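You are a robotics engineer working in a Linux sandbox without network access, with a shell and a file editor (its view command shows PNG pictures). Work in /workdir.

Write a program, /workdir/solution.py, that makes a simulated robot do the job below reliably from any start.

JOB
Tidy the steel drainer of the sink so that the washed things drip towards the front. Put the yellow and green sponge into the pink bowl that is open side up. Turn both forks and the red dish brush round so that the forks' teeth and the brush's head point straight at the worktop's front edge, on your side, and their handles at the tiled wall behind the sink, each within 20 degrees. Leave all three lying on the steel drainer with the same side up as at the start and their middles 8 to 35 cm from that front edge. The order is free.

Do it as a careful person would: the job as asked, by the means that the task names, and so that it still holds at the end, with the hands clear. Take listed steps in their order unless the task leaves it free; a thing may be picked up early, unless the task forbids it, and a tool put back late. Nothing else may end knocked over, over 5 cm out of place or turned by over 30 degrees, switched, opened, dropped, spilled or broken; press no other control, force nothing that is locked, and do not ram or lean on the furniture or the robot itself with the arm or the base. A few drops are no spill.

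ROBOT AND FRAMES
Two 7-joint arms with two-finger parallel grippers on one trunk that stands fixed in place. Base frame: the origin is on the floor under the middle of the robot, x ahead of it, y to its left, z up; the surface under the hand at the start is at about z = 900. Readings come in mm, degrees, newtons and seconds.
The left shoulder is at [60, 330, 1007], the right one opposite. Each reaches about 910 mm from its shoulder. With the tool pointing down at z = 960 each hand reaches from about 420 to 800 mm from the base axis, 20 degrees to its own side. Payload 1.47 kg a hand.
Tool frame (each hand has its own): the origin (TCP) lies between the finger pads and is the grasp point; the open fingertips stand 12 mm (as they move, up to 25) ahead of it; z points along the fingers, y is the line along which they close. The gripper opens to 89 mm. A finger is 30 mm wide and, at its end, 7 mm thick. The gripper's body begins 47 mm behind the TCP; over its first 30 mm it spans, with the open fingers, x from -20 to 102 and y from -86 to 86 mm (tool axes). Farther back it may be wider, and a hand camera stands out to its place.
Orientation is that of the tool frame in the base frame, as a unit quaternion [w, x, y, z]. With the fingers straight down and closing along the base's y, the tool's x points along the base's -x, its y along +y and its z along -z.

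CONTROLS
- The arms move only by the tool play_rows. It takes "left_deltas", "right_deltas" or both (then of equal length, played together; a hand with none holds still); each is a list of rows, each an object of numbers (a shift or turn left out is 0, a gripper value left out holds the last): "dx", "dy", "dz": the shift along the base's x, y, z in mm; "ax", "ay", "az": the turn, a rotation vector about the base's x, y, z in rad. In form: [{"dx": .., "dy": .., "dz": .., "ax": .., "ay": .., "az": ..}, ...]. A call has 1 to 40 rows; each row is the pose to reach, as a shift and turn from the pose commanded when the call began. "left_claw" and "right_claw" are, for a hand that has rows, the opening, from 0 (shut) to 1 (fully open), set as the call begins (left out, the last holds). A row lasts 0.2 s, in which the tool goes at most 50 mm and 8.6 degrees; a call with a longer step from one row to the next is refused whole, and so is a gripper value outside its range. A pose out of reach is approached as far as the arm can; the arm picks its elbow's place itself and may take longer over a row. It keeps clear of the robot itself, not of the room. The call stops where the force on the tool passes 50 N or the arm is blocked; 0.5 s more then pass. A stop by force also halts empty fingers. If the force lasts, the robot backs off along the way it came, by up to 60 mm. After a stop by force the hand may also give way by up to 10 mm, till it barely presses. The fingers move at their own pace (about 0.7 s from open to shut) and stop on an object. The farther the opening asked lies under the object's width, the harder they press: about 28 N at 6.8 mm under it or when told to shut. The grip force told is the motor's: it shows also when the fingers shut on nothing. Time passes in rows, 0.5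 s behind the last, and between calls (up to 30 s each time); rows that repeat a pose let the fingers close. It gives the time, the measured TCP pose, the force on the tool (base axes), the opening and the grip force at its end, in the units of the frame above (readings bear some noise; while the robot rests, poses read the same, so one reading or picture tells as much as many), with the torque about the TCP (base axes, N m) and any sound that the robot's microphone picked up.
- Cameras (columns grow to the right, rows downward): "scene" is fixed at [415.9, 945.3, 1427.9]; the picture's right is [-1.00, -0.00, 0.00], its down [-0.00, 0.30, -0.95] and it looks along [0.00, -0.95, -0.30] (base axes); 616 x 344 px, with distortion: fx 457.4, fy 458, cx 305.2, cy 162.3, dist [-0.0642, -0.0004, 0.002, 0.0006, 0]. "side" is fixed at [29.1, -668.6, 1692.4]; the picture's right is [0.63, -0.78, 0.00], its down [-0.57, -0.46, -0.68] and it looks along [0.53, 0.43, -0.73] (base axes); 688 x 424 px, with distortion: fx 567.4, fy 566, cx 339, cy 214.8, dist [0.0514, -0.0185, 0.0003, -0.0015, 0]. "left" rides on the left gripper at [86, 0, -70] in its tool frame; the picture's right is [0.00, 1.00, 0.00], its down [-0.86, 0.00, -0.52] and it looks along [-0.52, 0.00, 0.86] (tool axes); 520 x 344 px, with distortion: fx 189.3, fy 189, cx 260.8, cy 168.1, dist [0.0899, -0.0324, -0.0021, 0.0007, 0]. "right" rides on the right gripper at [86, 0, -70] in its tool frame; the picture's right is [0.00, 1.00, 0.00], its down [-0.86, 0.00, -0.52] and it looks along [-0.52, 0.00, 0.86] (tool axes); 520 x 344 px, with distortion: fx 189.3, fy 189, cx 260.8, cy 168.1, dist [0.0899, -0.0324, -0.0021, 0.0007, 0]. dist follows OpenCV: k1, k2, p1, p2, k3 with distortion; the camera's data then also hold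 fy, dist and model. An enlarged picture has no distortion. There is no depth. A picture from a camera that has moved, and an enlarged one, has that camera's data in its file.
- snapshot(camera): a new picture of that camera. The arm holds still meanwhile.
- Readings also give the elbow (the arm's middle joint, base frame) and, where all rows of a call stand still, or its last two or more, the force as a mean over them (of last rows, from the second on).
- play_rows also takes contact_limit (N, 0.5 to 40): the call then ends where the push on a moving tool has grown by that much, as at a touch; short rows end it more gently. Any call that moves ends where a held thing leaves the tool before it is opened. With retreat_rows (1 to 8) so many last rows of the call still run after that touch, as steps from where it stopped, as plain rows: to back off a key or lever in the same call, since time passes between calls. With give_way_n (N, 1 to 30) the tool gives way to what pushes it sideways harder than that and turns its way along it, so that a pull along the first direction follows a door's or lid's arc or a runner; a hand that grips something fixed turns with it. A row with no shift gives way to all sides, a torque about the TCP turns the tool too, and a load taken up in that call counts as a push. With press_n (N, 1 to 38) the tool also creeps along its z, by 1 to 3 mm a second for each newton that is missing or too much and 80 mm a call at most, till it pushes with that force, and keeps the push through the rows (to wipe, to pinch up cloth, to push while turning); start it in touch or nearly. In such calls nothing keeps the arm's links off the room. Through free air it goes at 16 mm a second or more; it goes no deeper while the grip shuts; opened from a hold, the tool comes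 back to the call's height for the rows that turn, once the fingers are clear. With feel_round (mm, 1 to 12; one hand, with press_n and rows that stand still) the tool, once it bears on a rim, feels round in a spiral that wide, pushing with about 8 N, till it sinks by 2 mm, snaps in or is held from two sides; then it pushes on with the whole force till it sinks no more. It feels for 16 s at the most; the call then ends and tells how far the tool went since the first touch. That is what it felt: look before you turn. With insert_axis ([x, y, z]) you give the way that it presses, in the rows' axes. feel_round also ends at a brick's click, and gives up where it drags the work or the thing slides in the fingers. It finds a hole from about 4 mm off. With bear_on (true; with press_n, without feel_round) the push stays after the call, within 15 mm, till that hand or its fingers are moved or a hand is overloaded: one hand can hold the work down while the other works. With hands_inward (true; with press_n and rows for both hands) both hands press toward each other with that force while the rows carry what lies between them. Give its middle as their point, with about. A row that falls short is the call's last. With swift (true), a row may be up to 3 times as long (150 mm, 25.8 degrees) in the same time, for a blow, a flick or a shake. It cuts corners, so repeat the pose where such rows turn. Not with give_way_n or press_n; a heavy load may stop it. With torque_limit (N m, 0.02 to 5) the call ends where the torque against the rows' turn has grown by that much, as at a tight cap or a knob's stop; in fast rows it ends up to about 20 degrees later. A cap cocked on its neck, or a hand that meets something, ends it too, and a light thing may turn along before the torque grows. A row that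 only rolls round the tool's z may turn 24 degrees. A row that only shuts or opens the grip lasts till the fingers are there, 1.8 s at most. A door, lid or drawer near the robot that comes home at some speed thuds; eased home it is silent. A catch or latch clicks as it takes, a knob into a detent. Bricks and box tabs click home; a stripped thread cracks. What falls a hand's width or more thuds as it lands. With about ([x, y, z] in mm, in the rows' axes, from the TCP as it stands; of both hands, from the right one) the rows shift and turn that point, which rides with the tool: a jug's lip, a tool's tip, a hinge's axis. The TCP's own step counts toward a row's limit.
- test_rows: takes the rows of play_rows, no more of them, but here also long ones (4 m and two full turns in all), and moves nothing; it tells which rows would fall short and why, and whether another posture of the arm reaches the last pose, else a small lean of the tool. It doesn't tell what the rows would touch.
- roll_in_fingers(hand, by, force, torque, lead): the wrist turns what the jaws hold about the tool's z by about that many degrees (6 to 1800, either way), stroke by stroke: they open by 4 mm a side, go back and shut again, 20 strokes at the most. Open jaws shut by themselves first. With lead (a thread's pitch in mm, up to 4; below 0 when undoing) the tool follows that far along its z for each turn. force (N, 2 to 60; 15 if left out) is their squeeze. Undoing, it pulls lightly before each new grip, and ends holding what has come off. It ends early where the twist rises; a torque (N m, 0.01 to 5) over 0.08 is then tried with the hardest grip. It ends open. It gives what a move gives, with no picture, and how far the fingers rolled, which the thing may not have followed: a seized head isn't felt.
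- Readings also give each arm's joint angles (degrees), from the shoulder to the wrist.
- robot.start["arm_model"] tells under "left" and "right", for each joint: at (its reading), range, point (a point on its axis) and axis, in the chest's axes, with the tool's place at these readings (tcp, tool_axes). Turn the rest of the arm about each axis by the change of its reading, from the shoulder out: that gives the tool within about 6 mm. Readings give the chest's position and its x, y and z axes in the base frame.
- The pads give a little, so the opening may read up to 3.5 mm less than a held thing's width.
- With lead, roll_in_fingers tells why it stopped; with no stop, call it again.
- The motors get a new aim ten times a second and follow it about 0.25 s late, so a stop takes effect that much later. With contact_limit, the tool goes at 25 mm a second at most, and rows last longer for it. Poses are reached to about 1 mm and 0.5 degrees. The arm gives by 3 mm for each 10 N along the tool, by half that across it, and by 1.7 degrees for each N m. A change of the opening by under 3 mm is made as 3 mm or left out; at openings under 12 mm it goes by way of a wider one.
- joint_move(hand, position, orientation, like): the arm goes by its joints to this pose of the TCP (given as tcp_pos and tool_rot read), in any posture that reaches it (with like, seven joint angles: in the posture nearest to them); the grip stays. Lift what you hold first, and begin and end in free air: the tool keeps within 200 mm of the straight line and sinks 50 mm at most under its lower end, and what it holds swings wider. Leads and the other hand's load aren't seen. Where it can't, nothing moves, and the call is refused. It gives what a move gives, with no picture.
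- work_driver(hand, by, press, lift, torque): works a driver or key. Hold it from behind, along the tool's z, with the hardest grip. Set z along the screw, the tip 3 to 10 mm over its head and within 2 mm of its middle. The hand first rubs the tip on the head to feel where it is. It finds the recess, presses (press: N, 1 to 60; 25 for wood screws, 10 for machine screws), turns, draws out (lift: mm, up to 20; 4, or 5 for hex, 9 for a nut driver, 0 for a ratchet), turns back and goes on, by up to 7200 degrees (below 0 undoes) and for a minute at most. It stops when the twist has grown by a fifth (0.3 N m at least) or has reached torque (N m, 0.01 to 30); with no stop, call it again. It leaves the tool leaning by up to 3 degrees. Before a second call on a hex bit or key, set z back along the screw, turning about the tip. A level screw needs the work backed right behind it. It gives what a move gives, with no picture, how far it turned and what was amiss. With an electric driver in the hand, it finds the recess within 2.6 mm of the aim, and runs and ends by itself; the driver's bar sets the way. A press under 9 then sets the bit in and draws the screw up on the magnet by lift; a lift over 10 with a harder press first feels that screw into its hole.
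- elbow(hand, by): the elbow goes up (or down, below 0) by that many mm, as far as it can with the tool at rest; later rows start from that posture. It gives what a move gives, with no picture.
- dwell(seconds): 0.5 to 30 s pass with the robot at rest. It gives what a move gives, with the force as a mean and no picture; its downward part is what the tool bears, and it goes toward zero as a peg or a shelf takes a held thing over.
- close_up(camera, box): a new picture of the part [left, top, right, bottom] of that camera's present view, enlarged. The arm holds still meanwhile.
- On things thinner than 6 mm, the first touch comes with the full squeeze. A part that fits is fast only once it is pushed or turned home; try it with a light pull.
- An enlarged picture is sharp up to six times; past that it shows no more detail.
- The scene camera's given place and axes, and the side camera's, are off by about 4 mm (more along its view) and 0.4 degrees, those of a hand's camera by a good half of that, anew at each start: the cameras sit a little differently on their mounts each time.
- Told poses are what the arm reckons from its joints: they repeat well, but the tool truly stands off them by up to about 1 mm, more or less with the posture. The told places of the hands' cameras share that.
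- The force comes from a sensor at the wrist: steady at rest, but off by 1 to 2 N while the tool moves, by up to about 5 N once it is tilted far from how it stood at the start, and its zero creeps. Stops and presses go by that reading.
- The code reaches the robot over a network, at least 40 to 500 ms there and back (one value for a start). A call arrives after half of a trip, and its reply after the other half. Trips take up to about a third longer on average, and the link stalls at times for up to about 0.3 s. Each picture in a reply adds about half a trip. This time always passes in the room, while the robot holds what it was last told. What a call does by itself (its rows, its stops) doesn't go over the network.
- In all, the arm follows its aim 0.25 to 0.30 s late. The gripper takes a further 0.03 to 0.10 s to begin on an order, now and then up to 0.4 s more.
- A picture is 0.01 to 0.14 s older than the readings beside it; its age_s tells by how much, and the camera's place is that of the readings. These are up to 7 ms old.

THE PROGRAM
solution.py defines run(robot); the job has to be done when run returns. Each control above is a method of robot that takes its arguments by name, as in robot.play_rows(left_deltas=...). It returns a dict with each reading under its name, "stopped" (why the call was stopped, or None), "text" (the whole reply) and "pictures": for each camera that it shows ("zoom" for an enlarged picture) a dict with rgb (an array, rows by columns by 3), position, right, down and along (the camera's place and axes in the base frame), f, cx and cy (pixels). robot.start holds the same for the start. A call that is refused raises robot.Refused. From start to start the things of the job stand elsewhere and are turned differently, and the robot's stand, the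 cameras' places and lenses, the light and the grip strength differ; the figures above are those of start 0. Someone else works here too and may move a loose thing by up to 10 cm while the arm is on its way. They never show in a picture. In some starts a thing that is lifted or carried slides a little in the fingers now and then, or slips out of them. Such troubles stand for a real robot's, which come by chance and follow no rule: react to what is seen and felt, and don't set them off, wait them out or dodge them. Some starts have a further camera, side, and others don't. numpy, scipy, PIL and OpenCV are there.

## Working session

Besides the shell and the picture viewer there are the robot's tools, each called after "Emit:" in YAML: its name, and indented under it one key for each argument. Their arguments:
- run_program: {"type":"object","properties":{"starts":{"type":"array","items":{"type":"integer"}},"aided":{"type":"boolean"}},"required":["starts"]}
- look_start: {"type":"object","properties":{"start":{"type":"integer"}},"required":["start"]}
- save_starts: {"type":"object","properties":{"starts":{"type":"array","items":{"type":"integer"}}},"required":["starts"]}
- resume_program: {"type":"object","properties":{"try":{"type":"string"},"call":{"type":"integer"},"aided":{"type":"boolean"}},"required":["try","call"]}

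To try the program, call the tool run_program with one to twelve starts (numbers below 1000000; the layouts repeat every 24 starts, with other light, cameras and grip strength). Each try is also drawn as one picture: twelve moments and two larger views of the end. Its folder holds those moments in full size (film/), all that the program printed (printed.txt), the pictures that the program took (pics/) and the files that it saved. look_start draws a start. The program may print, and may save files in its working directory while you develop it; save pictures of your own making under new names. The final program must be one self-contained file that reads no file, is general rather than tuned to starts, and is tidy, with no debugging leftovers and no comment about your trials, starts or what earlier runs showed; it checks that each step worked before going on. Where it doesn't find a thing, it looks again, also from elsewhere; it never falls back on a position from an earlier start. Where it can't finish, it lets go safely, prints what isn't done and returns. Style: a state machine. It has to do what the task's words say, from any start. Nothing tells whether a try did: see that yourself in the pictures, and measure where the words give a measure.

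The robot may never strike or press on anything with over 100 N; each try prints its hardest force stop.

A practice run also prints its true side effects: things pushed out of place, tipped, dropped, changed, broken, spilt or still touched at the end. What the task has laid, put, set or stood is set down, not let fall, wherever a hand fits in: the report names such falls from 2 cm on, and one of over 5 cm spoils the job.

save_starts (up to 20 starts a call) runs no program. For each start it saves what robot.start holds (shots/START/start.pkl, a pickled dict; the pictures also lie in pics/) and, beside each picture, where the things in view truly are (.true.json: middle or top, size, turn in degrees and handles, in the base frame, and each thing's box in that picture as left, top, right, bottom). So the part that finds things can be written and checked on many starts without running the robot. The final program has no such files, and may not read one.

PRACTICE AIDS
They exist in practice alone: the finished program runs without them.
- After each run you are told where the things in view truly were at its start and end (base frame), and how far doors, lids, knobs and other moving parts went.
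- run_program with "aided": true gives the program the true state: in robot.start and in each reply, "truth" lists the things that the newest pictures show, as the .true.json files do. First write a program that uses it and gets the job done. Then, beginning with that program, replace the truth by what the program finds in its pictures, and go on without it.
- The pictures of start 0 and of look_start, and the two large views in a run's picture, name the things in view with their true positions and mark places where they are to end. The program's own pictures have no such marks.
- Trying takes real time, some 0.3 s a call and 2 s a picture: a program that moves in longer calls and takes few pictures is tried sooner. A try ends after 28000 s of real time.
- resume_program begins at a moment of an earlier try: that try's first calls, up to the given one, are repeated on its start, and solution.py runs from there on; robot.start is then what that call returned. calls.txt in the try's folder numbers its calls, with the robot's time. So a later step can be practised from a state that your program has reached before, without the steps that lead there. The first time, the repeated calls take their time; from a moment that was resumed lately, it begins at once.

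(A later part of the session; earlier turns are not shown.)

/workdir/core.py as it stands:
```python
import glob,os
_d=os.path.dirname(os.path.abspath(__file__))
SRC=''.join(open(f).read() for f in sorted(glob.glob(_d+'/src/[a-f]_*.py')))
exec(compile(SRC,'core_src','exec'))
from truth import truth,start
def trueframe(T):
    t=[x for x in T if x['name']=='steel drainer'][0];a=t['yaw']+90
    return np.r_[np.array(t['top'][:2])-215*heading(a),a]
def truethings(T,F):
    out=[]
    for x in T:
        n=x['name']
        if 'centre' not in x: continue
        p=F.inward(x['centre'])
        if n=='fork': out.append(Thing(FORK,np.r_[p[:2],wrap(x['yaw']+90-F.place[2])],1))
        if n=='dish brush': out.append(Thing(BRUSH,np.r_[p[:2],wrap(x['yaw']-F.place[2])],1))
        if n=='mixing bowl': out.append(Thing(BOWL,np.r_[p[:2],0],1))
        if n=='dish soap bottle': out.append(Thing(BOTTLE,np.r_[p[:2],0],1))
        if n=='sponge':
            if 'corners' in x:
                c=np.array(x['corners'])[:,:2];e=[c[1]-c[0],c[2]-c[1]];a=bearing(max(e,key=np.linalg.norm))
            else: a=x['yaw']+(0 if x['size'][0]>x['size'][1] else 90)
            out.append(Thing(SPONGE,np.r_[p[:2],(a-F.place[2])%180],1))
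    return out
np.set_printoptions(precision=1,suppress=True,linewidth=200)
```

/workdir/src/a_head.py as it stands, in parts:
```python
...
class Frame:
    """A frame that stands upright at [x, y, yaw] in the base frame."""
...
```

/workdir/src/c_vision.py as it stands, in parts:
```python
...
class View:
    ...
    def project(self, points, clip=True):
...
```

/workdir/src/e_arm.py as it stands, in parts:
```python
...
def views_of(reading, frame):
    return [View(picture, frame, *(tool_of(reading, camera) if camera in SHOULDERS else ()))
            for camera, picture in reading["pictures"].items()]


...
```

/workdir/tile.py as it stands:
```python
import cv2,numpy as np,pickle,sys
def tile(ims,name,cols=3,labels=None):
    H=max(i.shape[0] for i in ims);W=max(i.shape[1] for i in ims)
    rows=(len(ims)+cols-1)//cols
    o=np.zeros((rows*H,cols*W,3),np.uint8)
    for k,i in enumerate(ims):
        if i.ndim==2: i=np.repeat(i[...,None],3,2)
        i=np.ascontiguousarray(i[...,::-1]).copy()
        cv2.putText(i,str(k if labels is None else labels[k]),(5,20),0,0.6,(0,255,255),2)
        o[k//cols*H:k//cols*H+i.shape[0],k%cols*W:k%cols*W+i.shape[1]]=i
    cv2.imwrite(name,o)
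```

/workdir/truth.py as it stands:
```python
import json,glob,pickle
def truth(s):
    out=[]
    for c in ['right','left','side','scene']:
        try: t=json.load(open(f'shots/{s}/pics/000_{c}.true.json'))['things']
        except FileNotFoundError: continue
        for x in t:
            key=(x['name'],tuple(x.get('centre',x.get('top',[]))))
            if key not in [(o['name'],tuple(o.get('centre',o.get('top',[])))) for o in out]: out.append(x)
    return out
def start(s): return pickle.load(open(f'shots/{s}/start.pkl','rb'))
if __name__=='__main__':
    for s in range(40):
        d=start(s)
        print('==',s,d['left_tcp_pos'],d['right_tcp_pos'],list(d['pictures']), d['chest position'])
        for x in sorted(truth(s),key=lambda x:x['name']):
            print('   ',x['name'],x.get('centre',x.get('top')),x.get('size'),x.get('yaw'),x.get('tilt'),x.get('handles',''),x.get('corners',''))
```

```bash
cd /workdir && cut -c1-260 runs/007_start0/printed.txt
```

```text
     1 t4 l [ 329.3  330.2 1229.6 -108.     0.3] o88.8 g0.0 F[-0.3, -0.6, -0.2] q7 -99.7 ez 1284  
     2 t7 r [ 156.5  -89.1 1157.8  -85.8    8. ] o88.8 g0.1 F[-0.4, -0.5, -0.1] q7 73.2 ez 1293  
     3 t10 r [ 215.5  -30.2 1140.3    0.1   14.6] o88.8 g0.1 F[0.3, 0.8, 0.0] q7 -3.3 ez 1298  
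     5 t12 r [ 214.6  101.2 1140.8   -0.3   15.2] o88.8 g0.1 F[0.7, 0.5, -0.2] q7 14.5 ez 1299  
     6 t13 r [ 214.8   99.3 1139.6   -0.1   15.2] o88.8 g0.1 F[0.4, 0.6, 0.1] q7 14.1 ez 1299  
     8 t15 r [ 200.     0.2 1139.8    0.4   41.9] o88.8 g0.2 F[1.3, 1.6, -0.6] q7 -5.5 ez 1256  
SCENE [ 289.9 -268.3   -0.2]  sponge(46,52|104)0.94 fork(127,-30|-0)1.00 fork(353,-353|0)0.56 brush(104,-110|-0)0.99 bowl(427,-64|0)0.99 bottle(214,-236|0)1.00 cpu 1.0
TRUE  bottle(215,-221,1000|-90|0) bowl(425,-65,941|-163|0) brush(104,-111,921|0|1) fork(125,-31,906|0|0) fork(135,134,906|0|0) sponge(45,51,918|nan|None)
CHOOSE sponge [ 46.   52.  104.2] 0.94 grasp [ 46.   52.  930.8 -75.8   0. ] 88.8 drop [431.6 -64.3 960.    0.   10. ] z 1038
    10 t17 r [ 193.6   -2.5 1139.7    0.1   41.8] o88.8 g0.1 F[1.0, 1.8, 0.1] q7 -5.5 ez 1256  
    11 t20 r [  45.7   52.8 1030.7  -76.     0.1] o88.8 g0.0 F[0.2, -0.2, 0.0] q7 66.6 ez 1222  
APPROACH sponge [ 45.4  52.3 103.9] 0.98 grasp [ 45.4  52.3 930.8 -76.1   0. ] 88.8 drop [431.6 -64.3 960.    0.   10. ] z 1038
TRUE  bottle(215,-221,1000|-90|0) bowl(425,-65,941|-163|0) brush(104,-111,921|0|1) fork(125,-31,906|0|0) fork(135,134,906|0|0) sponge(45,51,918|nan|None)
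    13 t22 r [ 46.3  52.  970.7 -75.9   0.2] o88.8 g0.0 F[0.4, 0.0, 0.1] q7 65.4 ez 1217  
    14 t25 r [ 45.2  51.9 930.7 -76.3  -0.2] o88.8 g0.1 F[-0.2, -0.2, 0.2] q7 64.6 ez 1216  
    15 t27 r [ 45.5  52.6 933.2 -76.2  -0.2] o43.5 g8.4 F[-0.2, -0.4, 4.2] q7 64.7 ez 1215  
    16 t29 r [  44.5   51.6 1036.1  -76.2   -0.2] o44.0 g7.0 F[-0.1, -0.3, -0.4] q7 66.4 ez 1221  
    17 t32 r [ 247.    -9.  1036.2  -36.6    5.1] o44.0 g6.9 F[-0.1, -0.2, -0.1] q7 42.2 ez 1301  
    18 t35 r [ 432.3  -64.3 1037.6    0.3   10.1] o44.0 g7.2 F[0.0, 0.4, -0.5] q7 14.8 ez 1212  
CARRY: the bowl is not to be seen
    20 t39 r [431.4 -64.1 979.4   0.3  10.1] o44.0 g7.1 F[0.2, 0.3, -0.3] q7 17.6 ez 1209  
    21 t42 r [432.5 -64.4 949.4   0.2  10.2] o44.4 g7.8 F[0.1, 0.2, 2.0] q7 18.3 ez 1204 STOP stopped in row 10 (right hand): the force on the tool changed by as much as was asked; the commanded pose now  
    22 t43 r [432.6 -64.4 948.3   0.2  10.2] o70.4 g0.2 F[0.3, 0.2, -0.1] q7 18.3 ez 1204  
    23 t45 r [432.5 -64.  971.2   0.3  10.3] o70.4 g0.1 F[0.1, 0.5, -0.4] q7 17.3 ez 1208  
    24 t46 r [ 432.3  -64.  1028.5    0.3    9.9] o70.4 g0.0 F[0.0, 0.4, -0.6] q7 15.0 ez 1212  
    25 t48 r [ 215.1  -30.1 1140.1   -0.2   15.5] o70.4 g0.0 F[0.4, 0.1, -0.5] q7 -15.3 ez 1280  
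    26 t50 r [ 215.3  -29.5 1140.7   -0.1   15.4] o88.8 g0.1 F[0.3, 0.5, -0.2] q7 -15.2 ez 1281  
    28 t51 r [ 215.1   99.  1139.8   -0.2   14.8] o88.8 g0.0 F[0.4, -0.1, -0.3] q7 -0.7 ez 1271  
    29 t52 r [ 214.8  100.2 1139.6   -0.1   14.8] o88.8 g0.0 F[0.3, 0.3, -0.2] q7 -0.7 ez 1271  
    31 t54 r [ 199.3   -0.1 1140.6    0.4   42.1] o88.8 g0.0 F[1.2, 2.3, -0.1] q7 -23.1 ez 1226  
    33 t58 r [ 150.6 -149.7 1140.2   -0.2   19.9] o88.8 g0.1 F[0.4, 1.3, -0.2] q7 -31.7 ez 1274  
    35 t60 r [ 130.2   30.3 1139.5   -0.1    5.2] o88.8 g0.0 F[0.2, -0.2, -0.1] q7 -8.9 ez 1266  
    37 t63 r [ 279.4   39.8 1139.8    0.4   14.9] o88.8 g0.1 F[0.3, 0.3, -0.1] q7 3.7 ez 1297  
SCENE [ 288.9 -267.7   -0.3] home fork(136,134|-0)0.83 fork(128,-30|-0)0.98 brush(106,-110|-0)0.97 bowl(427,-64|0)0.99 bottle(216,-225|0)0.99 cpu 3.4
TRUE  bottle(216,-221,1000|-90|0) bowl(426,-65,941|-163|0) brush(106,-112,921|0|1) fork(126,-32,906|0|0) fork(135,133,906|0|0) sponge(438,-64,938|nan|None)
CHOOSE fork [136.5 133.9  -0.2] 0.83 grasp [136.5 133.9 926.7  -0.2   0. ] 31 drop [200.  105.  926.7 180.    0. ] z 949
    39 t67 r [ 279.3   39.8 1139.8    0.4   14.9] o30.8 g0.1 F[0.2, 0.4, -0.2] q7 3.8 ez 1297  
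    40 t69 r [ 136.4  134.2 1030.2   -0.5    0.2] o30.8 g0.0 F[0.2, -0.4, -0.3] q7 6.3 ez 1273  
    41 t70 r [ 137.1  133.6 1027.2   -0.1   -0.3] o30.8 g0.0 F[0.0, -0.5, 0.0] q7 5.8 ez 1275  
APPROACH fork [135.6 134.2   0.5] 0.99 grasp [135.6 134.2 926.7   0.5   0. ] 31 drop [200.  105.  926.7 180.    0. ] z 949
TRUE  bottle(216,-221,1000|-90|0) bowl(426,-65,941|-163|0) brush(106,-112,921|0|1) fork(126,-32,906|0|0) fork(135,133,906|0|0) sponge(438,-64,938|nan|None)
    43 t72 r [135.4 133.8 965.6   0.5  -0. ] o30.8 g0.1 F[-0.1, -0.4, 0.0] q7 4.9 ez 1273  
    44 t76 r [135.5 133.9 927.    0.5   0. ] o30.8 g0.1 F[0.1, -0.4, 0.3] q7 4.5 ez 1275 STOP stopped in row 12 (right hand): the force on the tool changed by as much as was asked; the commanded pose now  
    45 t76 r [135.5 134.1 927.    0.5   0.1] o30.8 g0.2 F[-0.1, -0.2, 0.2] q7 4.5 ez 1275  
    46 t78 r [135.6 134.1 927.3   0.5   0.1] o8.4 g28.3 F[-0.1, -0.1, 0.9] q7 4.5 ez 1275  
    47 t79 r [135.8 134.4 949.3   0.5   0.1] o8.4 g27.8 F[0.0, -0.1, -0.6] q7 5.1 ez 1274  
    48 t83 r [168.6 119.8 948.5  90.   -0.2] o8.0 g27.6 F[0.0, -0.2, -0.4] q7 -72.1 ez 1301  
    49 t87 r [200.  105.3 948.7 179.9   0.2] o8.0 g28.0 F[-0.3, -0.2, -0.4] q7 -159.2 ez 1300  
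    50 t89 r [199.  105.4 927.2 180.3  -0.2] o8.0 g27.7 F[-0.4, -0.2, 0.2] q7 -157.7 ez 1299 STOP stopped in row 8 (right hand): the force on the tool changed by as much as was asked; the commanded pose now l 
    51 t90 r [199.1 104.4 927.4 180.3  -0.2] o28.0 g0.1 F[0.1, -0.1, 0.1] q7 -157.9 ez 1299  
    52 t92 r [199.7 106.2 948.8 179.8   0.3] o28.0 g0.1 F[-0.2, -0.4, -0.3] q7 -158.9 ez 1300  
    53 t93 r [ 200.2  106.1 1030.2  179.8    0.2] o28.0 g0.0 F[-0.5, -0.1, -0.2] q7 -161.4 ez 1302  
    54 t96 r [ 207.5   34.4 1087.    85.8    8.1] o28.0 g0.1 F[-0.1, 0.1, -0.1] q7 -84.3 ez 1302  
    55 t99 r [ 215.2  -29.5 1140.9    0.4   15.1] o28.0 g0.0 F[0.2, 0.5, -0.4] q7 -13.7 ez 1284  
    56 t101 r [ 215.2  -29.8 1139.8    0.3   15.1] o88.3 g0.1 F[0.3, 0.4, -0.3] q7 -13.7 ez 1284  
    58 t103 r [ 215.2   99.4 1140.5   -0.1   15.1] o88.3 g0.1 F[0.3, 0.0, -0.4] q7 1.8 ez 1278  
    60 t105 r [ 200.8    1.3 1140.2   -0.1   41.9] o88.3 g0.0 F[0.7, 1.8, -0.2] q7 -19.6 ez 1232  
    61 t106 r [ 199.3    0.1 1140.     0.3   42.1] o88.3 g0.0 F[1.1, 1.7, -0.1] q7 -20.4 ez 1233  
    63 t109 r [ 150.5 -150.9 1139.5   -0.    19.8] o88.3 g0.0 F[0.5, 0.8, -0.4] q7 -30.1 ez 1277  
    65 t112 r [ 129.8   29.7 1140.1    0.2    5.5] o88.3 g0.2 F[0.2, 0.0, -0.3] q7 -6.8 ez 1272  
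    67 t114 r [ 279.8   40.6 1140.5   -0.1   14.6] o88.3 g0.1 F[0.1, 0.7, -0.2] q7 8.5 ez 1301  
SCENE [ 289.3 -268.    -0.3] home fork(203,106|-180)0.78 fork(128,-30|-0)0.99 brush(106,-110|-0)0.97 bowl(427,-64|0)0.99 bottle(216,-225|0)0.99 cpu 2.9
TRUE  bottle(216,-221,1000|-90|0) bowl(426,-65,941|-163|0) brush(105,-112,921|0|1) fork(126,-31,906|0|0) fork(200,106,906|-180|0) sponge(438,-64,938|nan|None)
CHOOSE fork [127.9 -29.8  -0.3] 0.99 grasp [127.9 -29.8 926.7  -0.3   0. ] 31 drop [200.   35.  926.7 180.    0. ] z 949
    69 t118 r [ 280.2   39.6 1140.1   -0.2   14.8] o31.2 g0.1 F[0.4, 0.4, -0.3] q7 8.4 ez 1301  
    70 t120 r [ 127.3  -29.8 1030.    -0.2   -0.1] o31.2 g0.1 F[0.0, -0.3, 0.1] q7 -14.6 ez 1274  
    71 t121 r [ 128.1  -29.6 1026.6   -0.2   -0.3] o31.2 g0.2 F[0.2, -0.3, -0.2] q7 -14.4 ez 1275  
APPROACH fork [126.5 -30.6   0.3] 1.00 grasp [126.5 -30.6 926.7   0.3   0. ] 31 drop [200.   35.  926.7 180.    0. ] z 949
TRUE  bottle(216,-221,1000|-90|0) bowl(426,-65,941|-163|0) brush(105,-112,921|0|1) fork(126,-31,906|0|0) fork(200,106,906|-180|0) sponge(438,-64,938|nan|None)
    73 t123 r [127.2 -30.2 966.5  -0.2   0.1] o31.2 g0.1 F[0.1, 0.0, -0.2] q7 -14.6 ez 1277  
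    74 t126 r [126.  -30.7 926.8   0.2   0.2] o31.2 g0.3 F[-0.1, -0.3, 0.5] q7 -15.0 ez 1281 STOP stopped in row 12 (right hand): the force on the tool changed by as much as was asked; the commanded pose now  
    75 t127 r [126.1 -30.7 926.8   0.3   0.2] o31.2 g0.1 F[0.0, 0.0, 0.0] q7 -15.1 ez 1281  
    76 t129 r [126.1 -30.9 927.1   0.5   0.3] o8.4 g27.8 F[0.1, -0.2, -0.1] q7 -15.2 ez 1281  
    77 t131 r [126.1 -29.6 948.6   0.5  -0.2] o8.4 g27.9 F[0.0, -0.2, -0.6] q7 -14.9 ez 1279  
    78 t133 r [200.3  35.4 948.4   0.4   0.1] o8.4 g27.8 F[0.1, -0.3, -0.5] q7 3.5 ez 1299  
    79 t137 r [200.5  34.3 948.9  90.1   0. ] o8.4 g28.0 F[0.3, -0.2, -0.4] q7 -82.4 ez 1302  
    80 t140 r [199.9  35.9 948.9 179.9   0.3] o8.4 g28.0 F[0.2, -0.1, -0.5] q7 -170.5 ez 1302  
    81 t143 r [200.1  35.2 927.  179.8  -0.3] o8.4 g27.9 F[0.0, -0.1, -0.1] q7 -170.0 ez 1302 STOP stopped in row 8 (right hand): the force on the tool changed by as much as was asked; the commanded pose now l 
    82 t144 r [200.1  35.2 927.1 179.8  -0.3] o28.0 g0.1 F[0.1, -0.4, 0.3] q7 -170.1 ez 1302  
    83 t145 r [199.7  35.4 949.5 179.8   0.3] o28.0 g0.0 F[0.1, -0.3, -0.3] q7 -170.9 ez 1302  
    84 t147 r [ 199.4   35.  1029.6  179.8    0.3] o28.0 g0.0 F[-0.1, -0.2, 0.1] q7 -172.8 ez 1302  
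    85 t150 r [ 208.1    1.  1087.1   86.1    8. ] o28.0 g0.0 F[0.6, 0.2, -0.2] q7 -89.7 ez 1302  
    86 t153 r [ 214.7  -30.  1139.7    0.    15.1] o28.0 g0.1 F[0.2, 0.7, -0.4] q7 -16.3 ez 1278  
    87 t154 r [ 214.4  -29.1 1139.4    0.1   15.1] o88.3 g0.2 F[0.2, 0.7, -0.2] q7 -16.4 ez 1278  
    89 t156 r [ 215.5   98.7 1140.3    0.    15.1] o88.8 g0.1 F[0.6, 0.0, -0.4] q7 -1.8 ez 1268  
    90 t157 r [ 215.2  100.9 1140.3    0.1   15.1] o88.8 g0.1 F[0.6, 0.4, -0.1] q7 -1.7 ez 1268  
    92 t159 r [ 198.8   -0.2 1140.6    0.1   41.9] o88.3 g0.0 F[1.0, 2.1, 0.3] q7 -23.5 ez 1224  
    93 t160 r [ 200.9   -0.1 1139.5    0.    41.9] o88.8 g0.1 F[1.3, 2.0, 0.1] q7 -23.3 ez 1224  
    95 t163 r [ 150.3 -150.1 1139.9    0.2   19.9] o88.8 g0.0 F[0.5, 0.9, -0.3] q7 -33.4 ez 1272  
    97 t165 r [ 129.1   30.4 1139.7   -0.6    4.8] o88.3 g0.0 F[0.2, -0.2, -0.2] q7 -9.4 ez 1265  
    99 t168 r [ 280.5   40.5 1140.6    0.2   14.9] o88.3 g0.1 F[0.5, 0.2, -0.3] q7 2.4 ez 1296  
SCENE [ 289.4 -268.2   -0.2] home fork(203,106|-180)0.79 fork(202,36|180)0.90 brush(106,-110|-0)0.97 bowl(427,-64|0)0.99 bottle(216,-224|0)1.00 cpu 3.0
TRUE  bottle(215,-221,1000|-90|0) bowl(426,-65,941|-163|0) brush(105,-111,921|0|1) fork(200,106,906|-180|0) fork(200,35,906|179|0) sponge(438,-64,938|nan|None)
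CHOOSE brush [ 105.8 -109.9   -0.3] 0.97 grasp [  95.8 -109.9  933.3   -0.3    0. ] 54 drop [ 185.   -85.   933.3 -180.     0. ] z 955
   101 t171 r [ 280.5   40.  1140.4    0.2   15.1] o53.6 g0.1 F[0.4, 0.6, -0.3] q7 2.3 ez 1295  
   102 t173 r [  95.1 -110.  1032.9   -0.2    0.2] o53.6 g0.0 F[-0.1, 0.0, -0.3] q7 -28.3 ez 1266  
APPROACH brush [ 104.8 -110.6   -0.1] 0.98 grasp [  94.8 -110.5  933.3   -0.1    0. ] 54 drop [ 185.   -85.   933.3 -180.     0. ] z 955
TRUE  bottle(215,-221,1000|-90|0) bowl(426,-65,941|-163|0) brush(105,-111,921|0|1) fork(200,106,906|-180|0) fork(200,35,906|179|0) sponge(438,-64,938|nan|None)
   104 t175 r [  95.5 -110.3  973.4   -0.1    0. ] o53.6 g0.1 F[0.0, 0.1, 0.1] q7 -29.0 ez 1267  
   105 t178 r [  95.  -110.3  933.4   -0.1    0. ] o53.6 g0.1 F[0.2, -0.2, 0.1] q7 -28.7 ez 1272  
   106 t180 r [  94.9 -110.4  933.6   -0.1    0. ] o21.6 g27.8 F[0.2, -0.1, 0.3] q7 -28.7 ez 1272  
   107 t181 r [  93.9 -111.2  954.9   -0.1   -0. ] o21.6 g28.0 F[0.2, 0.0, -1.1] q7 -29.7 ez 1268  
   108 t184 r [200.3 -19.8 955.9 -26.7   0.1] o21.6 g28.3 F[0.0, -0.1, -0.8] q7 15.8 ez 1289  
   109 t186 r [200.2 -20.  955.  -89.9  -0.3] o21.6 g27.3 F[0.0, 0.0, -0.6] q7 67.9 ez 1258  
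   110 t190 r [ 200.1  -19.7  955.  -152.9    0.3] o21.6 g27.7 F[0.1, -0.4, -0.9] q7 122.1 ez 1214  
   111 t191 r [ 185.5  -85.4  955.8 -180.2   -0.2] o21.6 g28.3 F[0.0, -0.1, -0.6] q7 138.2 ez 1201  
   112 t194 r [ 185.   -85.2  935.2 -180.1   -0.2] o21.6 g27.8 F[0.2, -0.3, 0.3] q7 137.6 ez 1199 STOP stopped in row 8 (right hand): the force on the tool changed by as much as was asked; the commanded pose now l 
   113 t195 r [ 185.1  -85.1  935.2 -180.     0.3] o48.4 g0.1 F[0.2, -0.3, 0.1] q7 137.8 ez 1199  
   114 t196 r [ 185.1  -85.3  955.7 -180.1   -0.3] o48.4 g0.0 F[0.1, -0.3, -0.1] q7 138.3 ez 1203  
   115 t197 r [ 184.7  -85.9 1030.2 -180.2   -0.7] o48.4 g0.0 F[0.4, -0.3, -0.1] q7 140.4 ez 1216  
   116 t201 r [ 200.8  -56.4 1087.9  -86.2    7.9] o48.4 g0.0 F[-0.2, -0.7, -0.1] q7 69.1 ez 1273  
   117 t204 r [ 214.7  -29.7 1138.7    0.3   14.9] o48.4 g0.0 F[0.1, 0.4, -0.5] q7 -10.9 ez 1290  
   118 t204 r [ 216.   -30.  1141.3   -0.3   14.9] o48.4 g0.1 F[0.6, 0.5, -0.2] q7 -10.2 ez 1290  
   119 t206 r [ 216.   -30.  1141.2   -0.3   14.9] o88.3 g0.0 F[0.5, 0.5, -0.2] q7 -10.2 ez 1290  
   121 t208 r [ 214.5  100.2 1139.5   -0.2   14.8] o88.3 g0.1 F[0.7, 0.1, -0.3] q7 5.3 ez 1285  
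   123 t210 r [ 199.8   -0.7 1140.1    0.2   42.1] o88.3 g0.0 F[1.0, 2.0, -0.2] q7 -17.4 ez 1240  
   125 t213 r [ 149.4 -149.9 1140.3   -0.1   20. ] o88.3 g0.1 F[0.5, 0.9, -0.2] q7 -28.2 ez 1278  
   127 t215 r [ 130.5   30.7 1139.8    0.     5.2] o88.3 g0.2 F[0.1, 0.2, -0.3] q7 -4.0 ez 1278  
   129 t217 r [ 280.8   41.  1140.2    0.2   15.1] o88.3 g0.1 F[0.5, 0.6, -0.2] q7 9.8 ez 1302  
SCENE [ 289.7 -268.5   -0.1] home fork(203,106|-180)0.79 fork(202,36|180)0.90 brush(179,-82|180)0.95 bowl(427,-64|0)0.99 bottle(215,-224|0)1.00 cpu 3.0
TRUE  bottle(215,-221,1000|-90|0) bowl(425,-65,941|-163|0) brush(177,-85,922|-180|0) fork(200,106,906|-180|0) fork(200,35,906|179|0) sponge(437,-64,938|nan|None)
The drainer is tidy.
```

View /workdir/runs/007_start0/film.png

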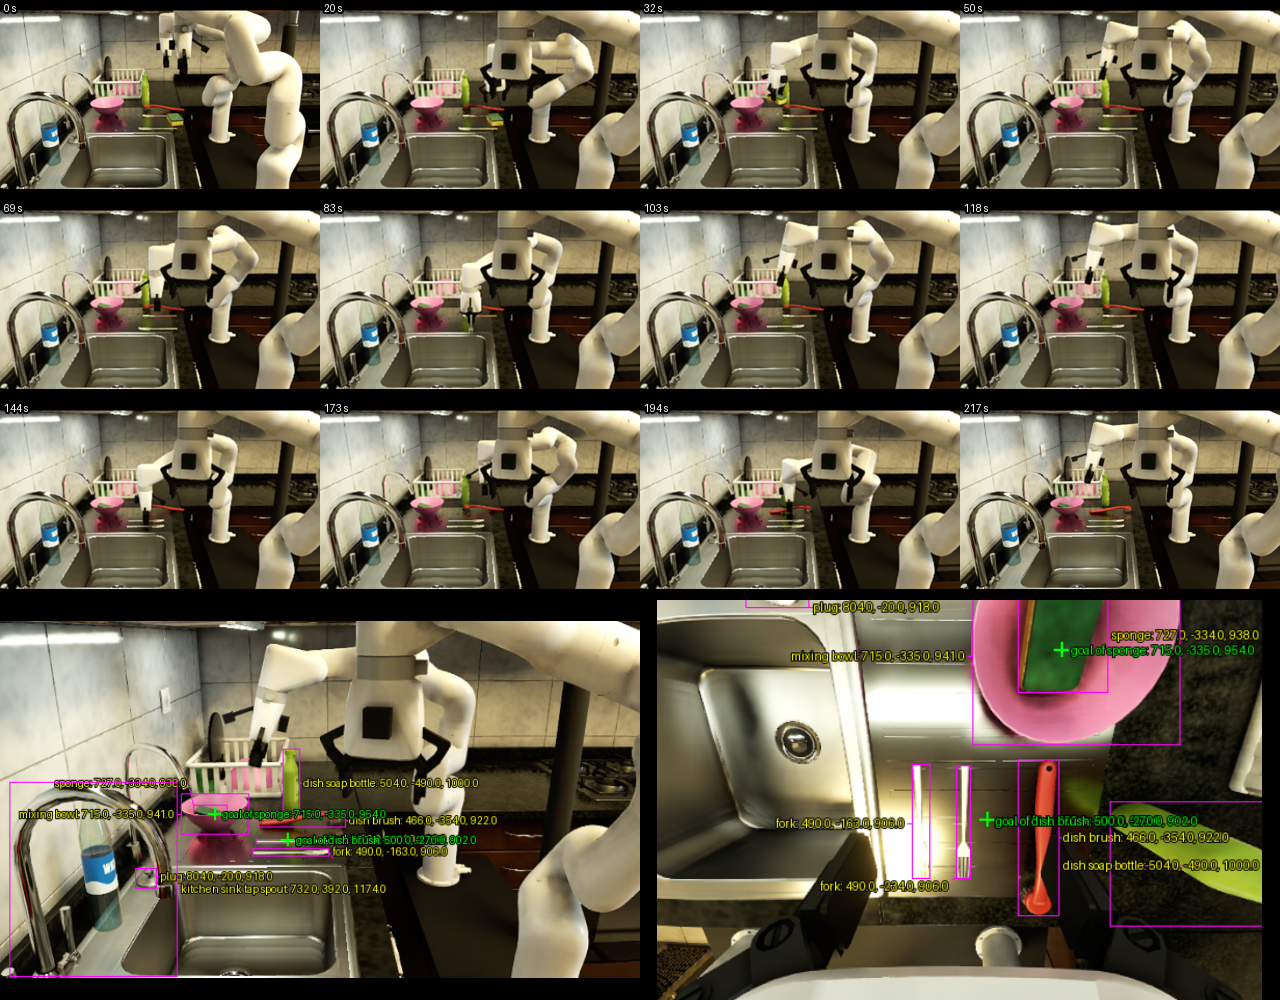

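```bash
cd /workdir && cat >> core.py <<'EOF'
import pickle
from tile import tile
def load(run):
    d=glob.glob(f'{_d}/runs/{run}*')[0]
    out=[]
    for state,place,r in pickle.load(open(d+'/log.pkl','rb')):
        for p in r['pictures'].values(): p['rgb']=cv2.imdecode(p['rgb'],1)
        out.append((state,Frame(place if place is not None else (0,0,0)),r))
    return out
def surveys(L):
    """groups of consecutive SURVEY pictures"""
    out=[];prev=None;pt=None
    for state,F,r in L:
        if state=='SURVEY':
            if prev!='SURVEY' or r['time_s']-pt>12: out.append([])
            out[-1].append((F,r));pt=r['time_s']
        prev=state
    return out
def raw(v): return (v.rgb*(1-0.5*v.hidden[...,None])*255).astype(np.uint8)
def topimg(v,z=905,ur=(-30,450),vr=(-250,250),res=1.0):
    V_,U_=np.meshgrid(np.arange(vr[1],vr[0],-res),np.arange(ur[1],ur[0],-res))
    return cv2.remap(raw(v),*v.project(np.stack([U_,V_,np.full_like(U_,z)],-1)),cv2.INTER_LINEAR)
EOF
python3 - <<'EOF'
from core import *
L=load('007')
print([s for s,_,_ in L])
V=[views_of(r,F)[0] for _,F,r in L]
tile([raw(V[i]) for i in (0,1,2,4,8,9,10,11,3)],'view/a.png',3)
EOF
```

```text
['SURVEY', 'SURVEY', 'SURVEY', 'APPROACH', 'CARRY', 'SURVEY', 'SURVEY', 'SURVEY', 'SURVEY', 'SURVEY', 'SURVEY', 'APPROACH', 'SURVEY', 'SURVEY', 'SURVEY', 'SURVEY', 'SURVEY', 'SURVEY', 'APPROACH', 'SURVEY', 'SURVEY', 'SURVEY', 'SURVEY', 'SURVEY', 'SURVEY', 'APPROACH', 'SURVEY', 'SURVEY', 'SURVEY', 'SURVEY', 'SURVEY', 'SURVEY']
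```

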